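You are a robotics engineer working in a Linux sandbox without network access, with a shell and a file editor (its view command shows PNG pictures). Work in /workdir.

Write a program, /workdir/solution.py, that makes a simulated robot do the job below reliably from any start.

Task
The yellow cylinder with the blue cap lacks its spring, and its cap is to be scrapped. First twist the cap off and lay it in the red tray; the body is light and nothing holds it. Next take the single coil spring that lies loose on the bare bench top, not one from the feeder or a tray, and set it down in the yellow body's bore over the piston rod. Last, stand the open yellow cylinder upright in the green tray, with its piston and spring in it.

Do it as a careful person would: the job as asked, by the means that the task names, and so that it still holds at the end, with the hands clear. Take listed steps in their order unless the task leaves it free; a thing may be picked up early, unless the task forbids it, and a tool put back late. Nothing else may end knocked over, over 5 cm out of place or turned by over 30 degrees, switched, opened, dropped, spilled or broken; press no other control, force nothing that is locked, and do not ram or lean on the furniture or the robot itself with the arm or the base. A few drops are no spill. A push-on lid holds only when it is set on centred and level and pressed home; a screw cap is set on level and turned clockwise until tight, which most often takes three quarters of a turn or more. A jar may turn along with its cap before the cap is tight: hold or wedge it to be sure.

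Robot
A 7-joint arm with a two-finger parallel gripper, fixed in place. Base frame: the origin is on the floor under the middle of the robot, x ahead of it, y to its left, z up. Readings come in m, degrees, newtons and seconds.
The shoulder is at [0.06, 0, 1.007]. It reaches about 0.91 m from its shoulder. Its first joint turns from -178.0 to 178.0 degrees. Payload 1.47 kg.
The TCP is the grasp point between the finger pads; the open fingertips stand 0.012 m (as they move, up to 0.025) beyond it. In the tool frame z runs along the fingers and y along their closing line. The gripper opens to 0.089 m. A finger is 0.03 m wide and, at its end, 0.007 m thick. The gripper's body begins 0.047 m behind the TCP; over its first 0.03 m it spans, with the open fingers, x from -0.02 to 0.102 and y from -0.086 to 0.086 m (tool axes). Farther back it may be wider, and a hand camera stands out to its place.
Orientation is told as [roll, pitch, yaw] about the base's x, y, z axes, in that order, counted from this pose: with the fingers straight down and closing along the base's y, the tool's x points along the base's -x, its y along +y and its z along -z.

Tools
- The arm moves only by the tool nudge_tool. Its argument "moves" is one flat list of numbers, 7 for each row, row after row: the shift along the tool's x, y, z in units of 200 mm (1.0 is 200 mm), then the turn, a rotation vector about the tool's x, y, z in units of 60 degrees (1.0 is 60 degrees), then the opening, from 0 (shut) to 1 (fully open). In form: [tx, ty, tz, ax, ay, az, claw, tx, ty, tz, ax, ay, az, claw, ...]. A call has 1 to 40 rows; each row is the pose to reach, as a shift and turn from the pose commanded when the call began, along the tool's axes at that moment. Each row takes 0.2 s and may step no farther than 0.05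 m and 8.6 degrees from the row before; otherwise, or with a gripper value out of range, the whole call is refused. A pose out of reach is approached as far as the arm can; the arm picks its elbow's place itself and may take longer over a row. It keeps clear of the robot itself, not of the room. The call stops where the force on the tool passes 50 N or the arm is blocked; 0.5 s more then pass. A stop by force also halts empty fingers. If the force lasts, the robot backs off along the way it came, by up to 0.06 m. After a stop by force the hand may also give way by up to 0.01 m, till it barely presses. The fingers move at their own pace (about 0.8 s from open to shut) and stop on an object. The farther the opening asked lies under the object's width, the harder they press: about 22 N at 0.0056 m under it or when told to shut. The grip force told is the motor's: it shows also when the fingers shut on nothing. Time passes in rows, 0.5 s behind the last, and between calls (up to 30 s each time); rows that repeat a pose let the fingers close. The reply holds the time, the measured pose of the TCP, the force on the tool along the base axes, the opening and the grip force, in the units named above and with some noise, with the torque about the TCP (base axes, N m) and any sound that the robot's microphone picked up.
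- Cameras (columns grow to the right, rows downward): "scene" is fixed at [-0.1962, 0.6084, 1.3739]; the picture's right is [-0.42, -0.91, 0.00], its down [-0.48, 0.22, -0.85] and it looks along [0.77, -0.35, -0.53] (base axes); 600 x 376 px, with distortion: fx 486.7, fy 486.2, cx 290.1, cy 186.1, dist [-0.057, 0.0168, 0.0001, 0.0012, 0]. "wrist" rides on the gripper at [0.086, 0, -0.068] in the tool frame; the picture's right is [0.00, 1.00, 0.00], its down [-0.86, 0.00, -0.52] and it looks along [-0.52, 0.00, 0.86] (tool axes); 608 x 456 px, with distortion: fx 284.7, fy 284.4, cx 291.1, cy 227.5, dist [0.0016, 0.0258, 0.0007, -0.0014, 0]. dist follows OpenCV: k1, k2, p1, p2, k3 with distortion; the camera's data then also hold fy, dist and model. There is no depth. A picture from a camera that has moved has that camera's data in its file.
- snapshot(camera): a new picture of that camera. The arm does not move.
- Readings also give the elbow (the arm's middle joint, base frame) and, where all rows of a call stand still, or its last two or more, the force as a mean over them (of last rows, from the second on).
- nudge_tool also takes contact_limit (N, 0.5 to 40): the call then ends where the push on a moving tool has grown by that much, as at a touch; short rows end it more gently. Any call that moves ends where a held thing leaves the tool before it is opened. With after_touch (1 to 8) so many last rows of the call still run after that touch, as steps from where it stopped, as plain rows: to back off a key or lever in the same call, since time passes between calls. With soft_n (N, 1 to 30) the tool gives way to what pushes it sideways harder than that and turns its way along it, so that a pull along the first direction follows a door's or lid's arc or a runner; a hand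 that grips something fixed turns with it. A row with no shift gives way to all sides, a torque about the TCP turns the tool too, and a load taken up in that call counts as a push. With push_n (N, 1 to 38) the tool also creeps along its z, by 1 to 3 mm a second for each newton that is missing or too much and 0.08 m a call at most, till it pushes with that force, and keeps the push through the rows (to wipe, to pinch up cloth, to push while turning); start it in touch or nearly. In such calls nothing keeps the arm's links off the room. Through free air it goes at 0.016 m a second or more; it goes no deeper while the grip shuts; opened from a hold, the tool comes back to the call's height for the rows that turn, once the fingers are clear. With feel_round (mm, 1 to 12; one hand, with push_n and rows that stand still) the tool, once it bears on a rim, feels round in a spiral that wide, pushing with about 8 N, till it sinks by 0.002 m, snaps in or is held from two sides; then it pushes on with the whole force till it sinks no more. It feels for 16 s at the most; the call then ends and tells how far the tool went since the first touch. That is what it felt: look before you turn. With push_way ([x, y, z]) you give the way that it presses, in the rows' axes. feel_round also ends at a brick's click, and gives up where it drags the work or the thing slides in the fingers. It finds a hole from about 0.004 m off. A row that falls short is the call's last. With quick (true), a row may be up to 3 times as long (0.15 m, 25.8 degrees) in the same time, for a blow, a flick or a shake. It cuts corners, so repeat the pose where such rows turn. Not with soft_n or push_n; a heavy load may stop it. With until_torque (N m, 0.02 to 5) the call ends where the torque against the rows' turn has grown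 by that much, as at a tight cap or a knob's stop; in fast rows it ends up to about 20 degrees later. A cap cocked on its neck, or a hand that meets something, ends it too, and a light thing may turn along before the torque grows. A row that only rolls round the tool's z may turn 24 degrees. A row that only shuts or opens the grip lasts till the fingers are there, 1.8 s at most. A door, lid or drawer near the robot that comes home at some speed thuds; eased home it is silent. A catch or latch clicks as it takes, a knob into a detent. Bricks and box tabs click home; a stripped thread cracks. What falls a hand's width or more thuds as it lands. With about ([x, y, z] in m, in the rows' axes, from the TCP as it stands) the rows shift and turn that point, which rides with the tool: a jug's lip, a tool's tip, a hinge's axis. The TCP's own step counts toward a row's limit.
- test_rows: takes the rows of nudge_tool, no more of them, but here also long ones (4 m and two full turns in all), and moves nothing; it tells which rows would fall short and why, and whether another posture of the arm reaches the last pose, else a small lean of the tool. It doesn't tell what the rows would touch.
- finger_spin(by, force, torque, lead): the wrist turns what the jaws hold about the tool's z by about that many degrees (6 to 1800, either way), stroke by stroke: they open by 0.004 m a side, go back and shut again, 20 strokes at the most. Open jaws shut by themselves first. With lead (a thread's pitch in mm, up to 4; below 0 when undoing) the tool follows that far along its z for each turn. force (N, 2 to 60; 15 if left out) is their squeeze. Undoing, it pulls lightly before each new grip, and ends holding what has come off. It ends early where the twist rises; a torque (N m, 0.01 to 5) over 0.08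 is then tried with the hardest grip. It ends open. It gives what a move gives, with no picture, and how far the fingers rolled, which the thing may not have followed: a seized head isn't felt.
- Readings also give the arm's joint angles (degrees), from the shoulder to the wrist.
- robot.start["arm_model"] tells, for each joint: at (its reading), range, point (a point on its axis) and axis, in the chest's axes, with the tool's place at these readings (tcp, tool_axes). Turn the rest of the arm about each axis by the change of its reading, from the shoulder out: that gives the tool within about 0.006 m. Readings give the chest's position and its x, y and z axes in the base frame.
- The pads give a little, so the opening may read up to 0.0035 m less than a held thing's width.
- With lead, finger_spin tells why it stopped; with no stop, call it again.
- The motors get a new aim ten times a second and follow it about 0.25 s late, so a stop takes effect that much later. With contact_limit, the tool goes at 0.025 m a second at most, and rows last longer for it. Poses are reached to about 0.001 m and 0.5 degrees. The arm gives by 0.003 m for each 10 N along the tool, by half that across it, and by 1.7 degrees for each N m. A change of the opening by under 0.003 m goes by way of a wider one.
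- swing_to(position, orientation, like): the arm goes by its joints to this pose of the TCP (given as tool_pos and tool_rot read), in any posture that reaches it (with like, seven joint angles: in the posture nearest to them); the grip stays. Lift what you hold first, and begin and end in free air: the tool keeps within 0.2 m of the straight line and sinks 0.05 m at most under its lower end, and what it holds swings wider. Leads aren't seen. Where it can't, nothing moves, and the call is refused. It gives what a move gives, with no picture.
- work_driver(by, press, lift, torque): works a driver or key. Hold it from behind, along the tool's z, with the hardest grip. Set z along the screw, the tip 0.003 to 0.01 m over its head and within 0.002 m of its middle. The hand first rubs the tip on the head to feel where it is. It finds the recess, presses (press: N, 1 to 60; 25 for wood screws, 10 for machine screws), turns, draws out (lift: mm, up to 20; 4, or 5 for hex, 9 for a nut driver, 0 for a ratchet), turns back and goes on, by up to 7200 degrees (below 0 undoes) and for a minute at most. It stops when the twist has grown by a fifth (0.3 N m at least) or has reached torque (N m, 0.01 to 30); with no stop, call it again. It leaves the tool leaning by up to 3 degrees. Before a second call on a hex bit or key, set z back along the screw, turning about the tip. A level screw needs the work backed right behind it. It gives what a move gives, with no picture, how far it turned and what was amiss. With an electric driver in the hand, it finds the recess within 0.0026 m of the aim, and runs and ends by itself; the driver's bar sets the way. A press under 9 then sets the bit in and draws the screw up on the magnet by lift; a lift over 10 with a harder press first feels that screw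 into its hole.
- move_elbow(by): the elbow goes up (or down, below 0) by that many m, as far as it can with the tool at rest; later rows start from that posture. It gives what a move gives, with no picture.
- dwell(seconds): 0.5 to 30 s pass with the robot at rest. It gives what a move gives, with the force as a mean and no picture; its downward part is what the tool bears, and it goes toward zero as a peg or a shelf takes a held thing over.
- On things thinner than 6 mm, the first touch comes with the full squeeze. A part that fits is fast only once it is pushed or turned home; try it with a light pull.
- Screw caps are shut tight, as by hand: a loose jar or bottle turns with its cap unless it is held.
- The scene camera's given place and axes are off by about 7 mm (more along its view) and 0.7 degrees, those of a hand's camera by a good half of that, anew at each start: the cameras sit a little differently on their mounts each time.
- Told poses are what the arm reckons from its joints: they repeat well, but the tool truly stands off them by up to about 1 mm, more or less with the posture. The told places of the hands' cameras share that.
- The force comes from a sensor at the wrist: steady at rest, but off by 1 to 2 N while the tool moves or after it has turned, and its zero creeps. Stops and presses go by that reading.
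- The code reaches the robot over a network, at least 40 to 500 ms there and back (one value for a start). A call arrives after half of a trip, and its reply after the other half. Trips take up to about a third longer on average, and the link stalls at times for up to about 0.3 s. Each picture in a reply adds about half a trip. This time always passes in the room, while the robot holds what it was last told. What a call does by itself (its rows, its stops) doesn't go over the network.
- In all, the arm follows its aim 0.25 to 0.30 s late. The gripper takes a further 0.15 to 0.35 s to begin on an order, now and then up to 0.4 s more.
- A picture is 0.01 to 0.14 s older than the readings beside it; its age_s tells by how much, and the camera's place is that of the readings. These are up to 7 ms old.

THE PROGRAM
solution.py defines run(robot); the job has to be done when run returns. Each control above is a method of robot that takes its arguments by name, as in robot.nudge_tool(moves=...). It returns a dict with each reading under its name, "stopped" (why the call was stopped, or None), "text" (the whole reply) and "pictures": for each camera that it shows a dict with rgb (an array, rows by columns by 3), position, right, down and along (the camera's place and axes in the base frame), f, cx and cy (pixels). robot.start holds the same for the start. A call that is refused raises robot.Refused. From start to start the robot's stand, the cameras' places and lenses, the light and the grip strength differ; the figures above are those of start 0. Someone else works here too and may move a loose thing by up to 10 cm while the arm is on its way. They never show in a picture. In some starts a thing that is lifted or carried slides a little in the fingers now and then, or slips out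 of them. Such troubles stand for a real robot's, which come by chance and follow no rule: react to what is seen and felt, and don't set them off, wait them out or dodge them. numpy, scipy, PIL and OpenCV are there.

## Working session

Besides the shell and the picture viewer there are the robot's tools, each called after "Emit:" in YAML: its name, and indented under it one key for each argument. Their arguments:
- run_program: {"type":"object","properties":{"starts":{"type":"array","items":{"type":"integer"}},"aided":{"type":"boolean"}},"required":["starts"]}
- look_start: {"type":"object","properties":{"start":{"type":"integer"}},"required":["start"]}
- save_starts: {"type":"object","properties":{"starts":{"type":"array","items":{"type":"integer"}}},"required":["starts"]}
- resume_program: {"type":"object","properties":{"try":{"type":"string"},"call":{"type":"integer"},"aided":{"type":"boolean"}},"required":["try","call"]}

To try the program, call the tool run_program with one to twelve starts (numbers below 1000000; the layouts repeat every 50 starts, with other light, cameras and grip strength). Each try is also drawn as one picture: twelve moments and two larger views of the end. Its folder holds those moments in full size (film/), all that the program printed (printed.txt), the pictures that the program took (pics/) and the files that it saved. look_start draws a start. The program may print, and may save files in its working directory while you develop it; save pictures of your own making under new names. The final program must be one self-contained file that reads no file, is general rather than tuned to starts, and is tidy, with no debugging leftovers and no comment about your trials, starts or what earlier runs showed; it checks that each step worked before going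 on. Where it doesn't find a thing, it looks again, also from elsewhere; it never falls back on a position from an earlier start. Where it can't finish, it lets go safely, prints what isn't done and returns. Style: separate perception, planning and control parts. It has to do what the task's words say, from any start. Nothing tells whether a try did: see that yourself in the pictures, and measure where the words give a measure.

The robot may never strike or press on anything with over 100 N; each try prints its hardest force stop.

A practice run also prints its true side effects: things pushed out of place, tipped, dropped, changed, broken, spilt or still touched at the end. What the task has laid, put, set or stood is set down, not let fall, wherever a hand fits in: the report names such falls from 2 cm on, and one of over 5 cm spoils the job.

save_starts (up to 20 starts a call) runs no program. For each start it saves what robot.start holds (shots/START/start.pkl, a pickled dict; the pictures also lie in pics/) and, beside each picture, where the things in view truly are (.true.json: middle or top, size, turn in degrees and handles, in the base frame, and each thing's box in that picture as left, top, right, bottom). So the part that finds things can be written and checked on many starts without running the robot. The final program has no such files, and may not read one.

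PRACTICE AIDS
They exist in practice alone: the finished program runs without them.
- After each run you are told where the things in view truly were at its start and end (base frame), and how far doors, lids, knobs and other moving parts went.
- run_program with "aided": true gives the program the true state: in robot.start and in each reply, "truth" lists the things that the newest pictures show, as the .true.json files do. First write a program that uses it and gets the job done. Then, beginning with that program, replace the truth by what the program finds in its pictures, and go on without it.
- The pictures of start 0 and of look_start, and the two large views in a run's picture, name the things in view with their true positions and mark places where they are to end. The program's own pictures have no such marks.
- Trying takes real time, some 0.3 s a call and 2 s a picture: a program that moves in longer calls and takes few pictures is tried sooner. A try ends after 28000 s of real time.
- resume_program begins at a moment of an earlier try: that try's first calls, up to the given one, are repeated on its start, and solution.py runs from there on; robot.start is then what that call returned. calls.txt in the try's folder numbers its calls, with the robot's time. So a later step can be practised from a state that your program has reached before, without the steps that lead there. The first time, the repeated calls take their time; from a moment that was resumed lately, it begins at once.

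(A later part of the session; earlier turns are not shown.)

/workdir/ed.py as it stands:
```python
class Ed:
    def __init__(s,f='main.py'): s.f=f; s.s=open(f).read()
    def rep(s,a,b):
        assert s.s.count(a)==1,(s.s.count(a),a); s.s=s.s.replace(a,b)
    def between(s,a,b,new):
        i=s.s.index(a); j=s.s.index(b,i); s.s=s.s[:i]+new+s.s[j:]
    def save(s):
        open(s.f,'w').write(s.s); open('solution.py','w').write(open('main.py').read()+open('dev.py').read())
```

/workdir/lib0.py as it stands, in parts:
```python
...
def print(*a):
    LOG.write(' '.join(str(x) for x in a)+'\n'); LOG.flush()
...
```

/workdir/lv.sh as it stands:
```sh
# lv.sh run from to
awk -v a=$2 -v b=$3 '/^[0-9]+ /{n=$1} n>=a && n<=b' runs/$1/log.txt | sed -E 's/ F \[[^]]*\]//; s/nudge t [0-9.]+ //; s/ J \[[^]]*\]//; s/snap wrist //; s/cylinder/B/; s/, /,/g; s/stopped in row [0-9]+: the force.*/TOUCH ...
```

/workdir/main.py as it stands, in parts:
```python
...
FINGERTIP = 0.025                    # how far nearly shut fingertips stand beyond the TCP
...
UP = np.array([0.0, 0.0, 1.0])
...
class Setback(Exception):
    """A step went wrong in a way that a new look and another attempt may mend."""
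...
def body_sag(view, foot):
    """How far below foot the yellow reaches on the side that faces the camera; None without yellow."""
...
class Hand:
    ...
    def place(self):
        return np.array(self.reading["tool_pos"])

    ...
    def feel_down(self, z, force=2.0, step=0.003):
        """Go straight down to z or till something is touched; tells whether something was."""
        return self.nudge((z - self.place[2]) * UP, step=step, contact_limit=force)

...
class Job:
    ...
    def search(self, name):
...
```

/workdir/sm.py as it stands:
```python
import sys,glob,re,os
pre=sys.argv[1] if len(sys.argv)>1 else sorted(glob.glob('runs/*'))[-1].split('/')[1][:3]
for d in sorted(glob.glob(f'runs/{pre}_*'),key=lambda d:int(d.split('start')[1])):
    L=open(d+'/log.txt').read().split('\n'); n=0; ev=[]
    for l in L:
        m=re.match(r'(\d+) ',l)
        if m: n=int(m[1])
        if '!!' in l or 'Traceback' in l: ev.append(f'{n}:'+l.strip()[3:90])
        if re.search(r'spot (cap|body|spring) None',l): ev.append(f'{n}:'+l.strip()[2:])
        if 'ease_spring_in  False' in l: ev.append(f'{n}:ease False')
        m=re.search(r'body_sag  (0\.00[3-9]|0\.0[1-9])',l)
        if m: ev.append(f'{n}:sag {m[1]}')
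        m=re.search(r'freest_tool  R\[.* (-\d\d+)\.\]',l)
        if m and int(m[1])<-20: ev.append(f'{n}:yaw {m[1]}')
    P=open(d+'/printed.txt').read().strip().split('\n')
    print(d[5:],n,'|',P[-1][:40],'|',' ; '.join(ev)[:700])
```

```bash
cd /workdir && sed -n 895,1013p main.py; ls src; cat runs/019_start12/printed.txt; python3 sm.py 019
```

```text
        self.locate("body", MIDDLE, steady=0.02)
        axes = self.tool_for(self.places["body"])
        view = self.look(self.places["body"] - 0.035 * axes[:, 0], NEAR, axes)
        body = self.spot("body", view)
        if not body:
            raise Setback("the body has moved")
        self.places["body"] = body.place
        return spring_is_seated(view, body.place)

    def fit_spring(self):
        hand = self.hand
        body, view = self.locate("body", MIDDLE, steady=0.02)
        behind = np.array([(x, y) for x in (-0.03, -0.04, -0.05, -0.06) for y in (-0.025, -0.012, 0, 0.012, 0.025)])
        fitting = self.freest_tool(view, body.place, drum(body.place + BODY_H * UP, BODY_H), behind)

        spring, axes = self.approach("spring", SPRING_R, SPRING_H)

        def still_there(view):
            again = fit_spring(view, spring.place, 0.005)
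            return again.detail > SPRING_MATCH and apart(again.place, spring.place) < 0.004

        self.take("spring", at_height(spring.place, self.bench + SPRING_GRIP), axes, (0.015, 0.020), still_there)
        over_foot = hand.place[2] - self.bench
        hand.rise_to(hand.place[2] + 0.008, step=0.004)
        gripped = self.spring_foot(hand.picture(), over_foot)

        for back in (0.002, 0.0035, 0.001, 0.005):
            foot = self.bring_spring(fitting, gripped)
            if self.ease_spring_in(fitting, foot, back):
                hand.release()
                self.places["spring"], self.carried = self.places["body"], None
                hand.rise_to(hand.place[2] + 0.02, step=0.004)
                return
        raise Setback("the spring would not go into the bore")

    def spring_foot(self, view, over_foot):
        """The middle of the held spring's lower end, in tool axes."""
        hand = self.hand
        middle = hand.place + hand.axes @ [0, 0, over_foot - SPRING_H / 2]
        spring = fit_spring(view, middle, 0.007, glint=0.0)
        if spring.detail < SPRING_MATCH:
            raise Setback("the spring sits askew in the fingers")
        return np.array([*(hand.axes.T @ (spring.place - hand.place))[:2], over_foot])

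    def bring_spring(self, axes, gripped):
        """Hold the spring just beyond the body, so that one picture shows both; gives its foot."""
        hand = self.hand
        for _ in range(5):
            body = self.places["body"]
            z = body[2] + CARRY + gripped[2]
            hand.rise_to(z)
            hand.go(at_height(body - 0.04 * axes[:, 0], z), axes, step=0.025)
            view = hand.picture()
            foot = self.spring_foot(view, gripped[2])
            if apart(foot, gripped) > 0.002:
                raise Setback("the spring has slid in the fingers")
            self.places["body"] = (self.spot("body", view) or self.search("body")).place
            if apart(body, self.places["body"]) < 0.003:
                return foot
        raise Setback("the body is not seen at rest")

    def ease_spring_in(self, axes, foot, back):
        """Dip the leaning spring's low edge into the bore, draw it to the wall, right it and lower it.

        The spring starts back of the bore's middle by that much. Tells whether it went in.
        """
        hand, body = self.hand, self.places["body"]
        ahead = -axes[:, 0]
        leaning = turn(np.radians(10) * np.cross(UP, ahead)) @ axes
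        above = body + 0.031 * UP - back * ahead - leaning @ foot
        hand.go(above + 0.005 * UP, leaning, step=0.02)
        hand.go(above, leaning, within=0.0004)
        seen = fit_body(hand.picture(), body, 0.004)
        if not seen or apart(seen.place, body) > 0.0015:
            return False
        hand.feel_down(hand.place[2] - 0.013, step=0.001)
        hand.nudge(0.003 * ahead + 0.0003 * UP, step=0.0007)
        hand.nudge(0.0015 * ahead - 0.004 * UP, step=0.0007, contact_limit=3.0)
        hand.nudge((leaning - axes) @ foot, -10 * np.cross(UP, ahead), swing=2.5)
        hand.feel_down(hand.place[2] - 0.010, step=0.001)
        return (hand.place + hand.axes @ foot)[2] < body[2] + BORE_H - 0.004

    # Step 3: the body

    def body_is_delivered(self):
        tray, view = self.locate("green tray", MIDDLE, steady=0.01)
        return any(tray_holds(tray, body.place) for body in bodies_in(view, self.bench))

    def deliver_body(self):
        hand = self.hand
        body, axes = self.approach("body", BODY_R, BODY_H)
        self.take("body", body.place + BODY_GRIP * UP, axes, (0.037, 0.043),
                  lambda view: body_stands_at(view, body.place))
        over_foot = hand.place[2] - body.place[2]

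        def sag(view):
            hangs = body_sag(view, hand.place - over_foot * UP)
            if hangs is None or hangs > 0.008:
                raise Setback("the body has slid in the fingers")
            return max(hangs, 0.0)

        self.set_in_tray("green tray", over_foot, sag)


def run(robot):
    job = Job(robot)
    reason = "the last check kept failing"
    try:
        job.do()
    except (Unfinished, Setback, robot.Refused) as error:
        reason = error
        try:
            job.back_off()
        except (Setback, robot.Refused) as second:
            print(f"The hand could not be lifted clear: {second}.")
    if job.open_points:
        print(f"Not done, as {reason}: {'; '.join(job.open_points)}.")
    else:
        print("Done: the cap lies in the red tray, and the cylinder with its spring stands in the green tray.")
p1.py
p2.py
p3.py
p4.py
Trying again: the body has slid in the fingers.
Done: the cap lies in the red tray, and the cylinder with its spring stands in the green tray.
019_start11 134 | Done: the cap lies in the red tray, and  | 53:scrap_cap Setback('the part slipped out of the fingers') ; 64:spot spring None
019_start12 146 | Done: the cap lies in the red tray, and  | 111:sag 0.008 ; 111:deliver_body Setback('the body has slid in the fingers') ; 133:sag 0.005
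019_start13 131 | Done: the cap lies in the red tray, and  | 
019_start14 136 | Done: the cap lies in the red tray, and  | 
019_start15 141 | Done: the cap lies in the red tray, and  | 
019_start16 148 | Done: the cap lies in the red tray, and  | 93:ease False
019_start17 133 | Done: the cap lies in the red tray, and  | 
019_start18 129 | Done: the cap lies in the red tray, and  | 
019_start19 128 | Done: the cap lies in the red tray, and  | 
019_start20 130 | Done: the cap lies in the red tray, and  | 
019_start28 137 | Done: the cap lies in the red tray, and  | 
019_start37 135 | Done: the cap lies in the red tray, and  | 
```

View /workdir/start0/pics/000_scene.png

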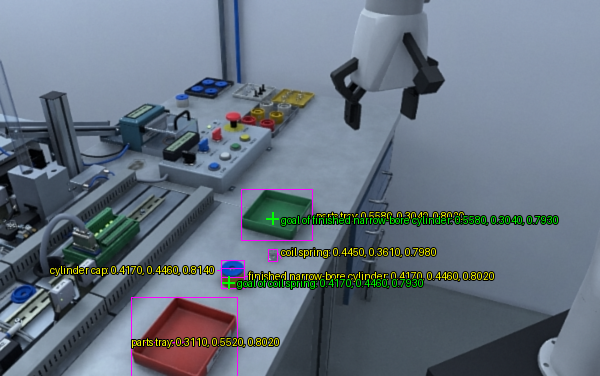

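```bash
cd /workdir && ./lv.sh 019_start12 103 146; echo; ./lv.sh 019_start16 80 108
```

```text
103 [0.4209,0.4438,0.8193] [0.3,0.3,6.0] w 0.0524 g 0.0 {'contact_limit': 3.0}  
104  B[0.42,0.444,0.802]t0 cap[0.311,0.552,0.799]t0 spring[0.42,0.444,0.805]t0
   > body_sag  -0.0014
   > body_stands_at  True
105 [0.4209,0.444,0.8199] [0.3,0.3,6.0] w 0.04 g 23.2   
106 [0.4209,0.444,0.8199] [0.3,0.3,6.0] w 0.04 g 23.0   
107 [0.4214,0.4441,0.8594] [0.3,0.3,6.0] w 0.04 g 22.9   
108 [0.4809,0.3829,0.8604] [0.0,0.0,-2.8] w 0.0396 g 23.9   
109  B[0.481,0.382,0.838]t1 cap[0.311,0.552,0.799]t0 spring[0.481,0.382,0.841]t1
   > body_sag  0.0025
   > spot green tray None
110 [0.5591,0.3039,0.862] [-0.1,0.0,-13.8] w 0.0396 g 23.5   
111  B[0.559,0.303,0.835]t0 cap[0.311,0.552,0.799]t0 spring[0.559,0.303,0.838]t0
   > body_sag  0.0085
   !! deliver_body Setback('the body has slid in the fingers')
112 [0.4217,0.4436,0.8625] [-0.1,-0.1,5.8] w 0.0396 g 23.3   
113 [0.421,0.4441,0.8335] [-0.1,0.0,5.8] w 0.0396 g 23.6 {'contact_limit': 2.0} TOUCH
114 [0.4211,0.4441,0.8335] [-0.1,0.0,5.8] w 0.0508 g 0.0   
115 [0.4211,0.4436,0.8734] [-0.1,-0.1,5.8] w 0.0508 g 0.0   
116 [0.5585,0.3044,0.9463] [0.0,0.2,-13.4] w 0.0508 g 0.0   
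117  B[0.42,0.444,0.802]t0 cap[0.311,0.552,0.799]t0 spring[0.42,0.443,0.805]t0
   > spot green tray Thing([0.5589 0.3037 0.7908],[0.559 0.304 0.785 0.109 0.118])
   > body_is_delivered  False
118 [0.5587,0.3043,0.9467] [0.1,0.0,-13.5] w 0.052 g 0.0   
119 [0.4217,0.4438,0.9476] [0.1,0.0,5.6] w 0.052 g 0.0   
120  B[0.42,0.444,0.802]t0 cap[0.311,0.552,0.799]t0 spring[0.42,0.443,0.805]t0
   > spot body Thing([0.4208 0.4436 0.7908],0.2339)
   > freest_tool  R[0. 0. 6.]
121 [0.4213,0.4442,0.8742] [0.2,0.0,6.1] w 0.052 g 0.0   
122  B[0.42,0.444,0.802]t0 cap[0.311,0.552,0.799]t0 spring[0.42,0.443,0.805]t0
   > spot body Thing([0.4206 0.4436 0.7908],0.2669)
123 [0.421,0.4438,0.8196] [0.2,0.1,6.2] w 0.052 g 0.0 {'contact_limit': 3.0}  
124 [0.4197,0.444,0.8185] [0.2,0.0,6.1] w 0.052 g 0.0   
125 [0.4212,0.4438,0.8186] [0.2,0.1,6.1] w 0.052 g 0.0   
126  B[0.42,0.444,0.802]t0 cap[0.311,0.552,0.799]t0 spring[0.42,0.443,0.805]t0
   > body_sag  -0.0019
   > body_stands_at  True
127 [0.4211,0.4438,0.8186] [0.2,0.1,6.1] w 0.0396 g 24.4   
128 [0.4211,0.4438,0.8186] [0.2,0.1,6.1] w 0.0396 g 24.4   
129 [0.4211,0.4433,0.8587] [0.2,0.1,6.1] w 0.0396 g 24.6   
130 [0.4817,0.3824,0.859] [0.0,-0.1,-2.7] w 0.0396 g 24.3   
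131  B[0.481,0.382,0.843]t0 cap[0.311,0.552,0.799]t0 spring[0.481,0.382,0.846]t0
   > body_sag  -0.0009
   > spot green tray None
132 [0.5588,0.3038,0.8587] [0.0,-0.1,-13.8] w 0.0396 g 24.2   
133  B[0.558,0.303,0.837]t0 cap[0.311,0.552,0.799]t0 spring[0.558,0.303,0.84]t0
   > body_sag  0.0050
   > spot green tray Thing([0.5587 0.3038 0.7908],[0.559 0.304 0.785 0.109 0.117])
134 [0.5586,0.303,0.8279] [0.0,-0.2,-13.8] w 0.0396 g 24.8 {'contact_limit': 2.0} TOUCH
135 [0.5587,0.303,0.8279] [-0.1,-0.2,-13.8] w 0.0508 g 0.1   
   > deliver_body  None
136 [0.5584,0.303,0.8726] [0.0,-0.2,-13.8] w 0.0508 g 0.2   
137 [0.5589,0.3044,0.9478] [-0.2,0.0,-13.8] w 0.0508 g 0.0   
138  B[0.558,0.303,0.806]t0 cap[0.311,0.552,0.799]t0 spring[0.558,0.303,0.809]t0
   > spot green tray Thing([0.5592 0.304  0.7908],[0.559 0.304 0.786 0.109 0.118])
   > body_is_delivered  True
139 [0.3129,0.5506,0.9488] [0.1,0.1,20.4] w 0.0508 g 0.1   
140  B[0.558,0.303,0.806]t0 cap[0.311,0.552,0.799]t0 spring[0.558,0.303,0.809]t0
   > spot red tray Thing([0.3117 0.5518 0.7908],[0.312 0.552 0.785 0.107 0.119])
   > cap_is_scrapped  True
141 [0.5573,0.3051,0.9483] [0.0,0.2,-13.6] w 0.0508 g 0.0   
142  B[0.558,0.303,0.806]t0 cap[0.311,0.552,0.799]t0 spring[0.558,0.303,0.809]t0
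   > spot body Thing([0.5588 0.3029 0.7938],0.2440)
143 [0.5933,0.2941,0.8716] [-0.2,-0.2,-13.6] w 0.0508 g 0.1   
144  B[0.558,0.303,0.806]t0 cap[0.311,0.552,0.799]t0 spring[0.558,0.303,0.809]t0
   > spot body Thing([0.5587 0.303  0.7938],0.3249)
   > spring_is_seated  True
   > spring_is_fitted  True
145 [0.5603,0.3031,0.9483] [0.2,0.0,-13.6] w 0.0508 g 0.0   
146  B[0.558,0.303,0.806]t0 cap[0.311,0.552,0.799]t0 spring[0.558,0.303,0.809]t0
   > spot green tray Thing([0.5592 0.3038 0.7908],[0.559 0.304 0.785 0.109 0.118])
   > body_is_delivered  True
cpu 5.2582

80  B[0.452,0.409,0.802]t0 cap[0.347,0.518,0.799]t0 spring[0.493,0.411,0.839]t0
   > fit_spring  Thing([0.4919 0.4107 0.8388],0.633)
   > spring_foot  [-0.0003  0.0001  0.0375]
   > spot body Thing([0.4508 0.4097 0.7899],0.3379)
81 [0.4545,0.4091,0.8625] [-0.1,10.0,1.5] w 0.0173 g 23.8   
82 [0.4554,0.4097,0.8584] [0.0,9.9,1.5] w 0.0173 g 24.1   
83 [0.4552,0.4096,0.8583] [-0.1,9.9,1.5] w 0.0173 g 24.7   
84 [0.4551,0.4095,0.8572] [-0.1,9.9,1.5] w 0.0173 g 24.5   
85 [0.4546,0.4104,0.858] [-0.1,9.9,1.5] w 0.0173 g 24.3   
86 [0.4553,0.4092,0.858] [-0.1,9.9,1.5] w 0.0173 g 24.2   
87 [0.4546,0.4106,0.858] [-0.1,9.9,1.5] w 0.0173 g 24.5   
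88  B[0.452,0.409,0.802]t0 cap[0.347,0.518,0.799]t0 spring[0.451,0.41,0.829]t10
89 [0.455,0.4107,0.8537] [0.0,9.9,1.5] w 0.0173 g 24.5 {'contact_limit': 2.0} TOUCH
90 [0.4575,0.4104,0.8533] [-0.1,9.9,1.5] w 0.0173 g 24.5   
91 [0.4597,0.4101,0.8505] [0.0,10.0,1.5] w 0.0173 g 24.1 {'contact_limit': 3.0}  
92 [0.453,0.41,0.8505] [0.2,0.0,1.3] w 0.0173 g 24.5   
93 [0.4528,0.4106,0.8493] [0.2,0.0,1.3] w 0.0173 g 23.7 {'contact_limit': 2.0} TOUCH
   > ease_spring_in  False
94 [0.4527,0.4104,0.8679] [0.2,0.0,1.3] w 0.0173 g 24.4   
95 [0.4911,0.4102,0.8677] [-0.2,-0.1,1.3] w 0.0173 g 24.4   
96  B[0.452,0.41,0.802]t0 cap[0.347,0.518,0.799]t0 spring[0.493,0.41,0.839]t0
   > fit_spring  Thing([0.4916 0.4099 0.8387],0.638)
   > spring_foot  [-0.0004 -0.0002  0.0375]
   > spot body Thing([0.4512 0.4097 0.7899],0.3319)
97 [0.4538,0.4098,0.8619] [0.2,10.2,1.2] w 0.0173 g 23.9   
98 [0.4535,0.4105,0.8579] [-0.2,10.0,1.2] w 0.0173 g 24.1   
99 [0.4539,0.4094,0.8578] [-0.2,10.0,1.2] w 0.0173 g 24.6   
100 [0.4535,0.4105,0.8578] [-0.2,10.0,1.2] w 0.0173 g 24.3   
101 [0.4539,0.4103,0.8579] [-0.2,10.0,1.2] w 0.0173 g 24.3   
102  B[0.452,0.41,0.802]t0 cap[0.347,0.518,0.799]t0 spring[0.45,0.41,0.829]t10
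103 [0.4544,0.4103,0.854] [-0.2,10.0,1.2] w 0.0173 g 25.0 {'contact_limit': 2.0} TOUCH
104 [0.4566,0.41,0.8544] [-0.2,10.0,1.2] w 0.0173 g 24.0   
105 [0.457,0.4104,0.8542] [-0.2,10.0,1.2] w 0.0173 g 24.1 {'contact_limit': 3.0} TOUCH
106 [0.4507,0.4099,0.8547] [0.2,-0.2,1.2] w 0.0173 g 24.5   
107 [0.4505,0.4097,0.8445] [0.2,-0.1,1.2] w 0.0173 g 24.1 {'contact_limit': 2.0}  
   > ease_spring_in  True
108 [0.4505,0.4098,0.8445] [-0.3,-0.3,1.2] w 0.0283 g 0.1   
```

```bash
cd /workdir && cat > /tmp/e1.py <<'EOF'
from ed import Ed
e=Ed()
e.rep('''            hangs = body_sag(view, hand.place - over_foot * UP)
            if hangs is None or hangs > 0.008:
                raise Setback("the body has slid in the fingers")
            return max(hangs, 0.0)
''','''            return max(body_sag(view, hand.place - over_foot * UP) or 0.0, 0.0)
''')
e.rep('''                hand.feel_down(place[2] - 0.002)
''','''                hand.feel_down(self.bench + FINGERTIP)
''')
e.save()
EOF
PYTHONPATH=. python3 /tmp/e1.py
python3 - <<'EOF'
import re,glob
# where things were seen over each run (truth), to spot moved things
for d in sorted(glob.glob('/workdir/runs/01[89]_*')):
    L=open(d+'/log.txt').read().split('\n')
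    out={}
    for l in L:
        m=re.match(r'(\d+) snap',l)
        if not m: continue
        for nm in ('cylinder','spring'):
            k=re.search(nm+r'\[([^\]]*)\]',l)
            if k:
                p=[float(x) for x in k[1].split(',')]
                if p[2]<0.803:
                    o=out.setdefault(nm,[])
                    if not o or abs(o[-1][1][0]-p[0])+abs(o[-1][1][1]-p[1])>0.006: o.append((int(m[1]),p[:2]))
    print(d[14:],out)
EOF
```

```text
018_start10 {'cylinder': [(1, [0.452, 0.41])], 'spring': [(1, [0.481, 0.325])]}
018_start45 {'cylinder': [(1, [0.488, 0.446])], 'spring': [(1, [0.516, 0.361])]}
019_start11 {'cylinder': [(1, [0.488, 0.446])], 'spring': [(1, [0.516, 0.361])]}
019_start12 {'cylinder': [(1, [0.417, 0.446])], 'spring': [(1, [0.445, 0.361])]}
019_start13 {'cylinder': [(1, [0.523, 0.41])], 'spring': [(1, [0.551, 0.325])]}
019_start14 {'cylinder': [(1, [0.452, 0.481])], 'spring': [(1, [0.481, 0.396])]}
019_start15 {'cylinder': [(1, [0.523, 0.481]), (103, [0.529, 0.481])], 'spring': [(1, [0.551, 0.396])]}
019_start16 {'cylinder': [(1, [0.452, 0.41])], 'spring': [(1, [0.481, 0.325])]}
019_start17 {'cylinder': [(1, [0.488, 0.446]), (96, [0.492, 0.45])], 'spring': [(1, [0.516, 0.361])]}
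019_start18 {'cylinder': [(1, [0.417, 0.446])], 'spring': [(1, [0.445, 0.361])]}
019_start19 {'cylinder': [(1, [0.523, 0.41]), (92, [0.527, 0.412])], 'spring': [(1, [0.551, 0.325])]}
019_start20 {'cylinder': [(1, [0.452, 0.481])], 'spring': [(1, [0.481, 0.396])]}
019_start28 {'cylinder': [(1, [0.452, 0.41]), (102, [0.456, 0.412])], 'spring': [(1, [0.481, 0.325])]}
019_start37 {'cylinder': [(1, [0.452, 0.41]), (101, [0.456, 0.412])], 'spring': [(1, [0.481, 0.325])]}
```

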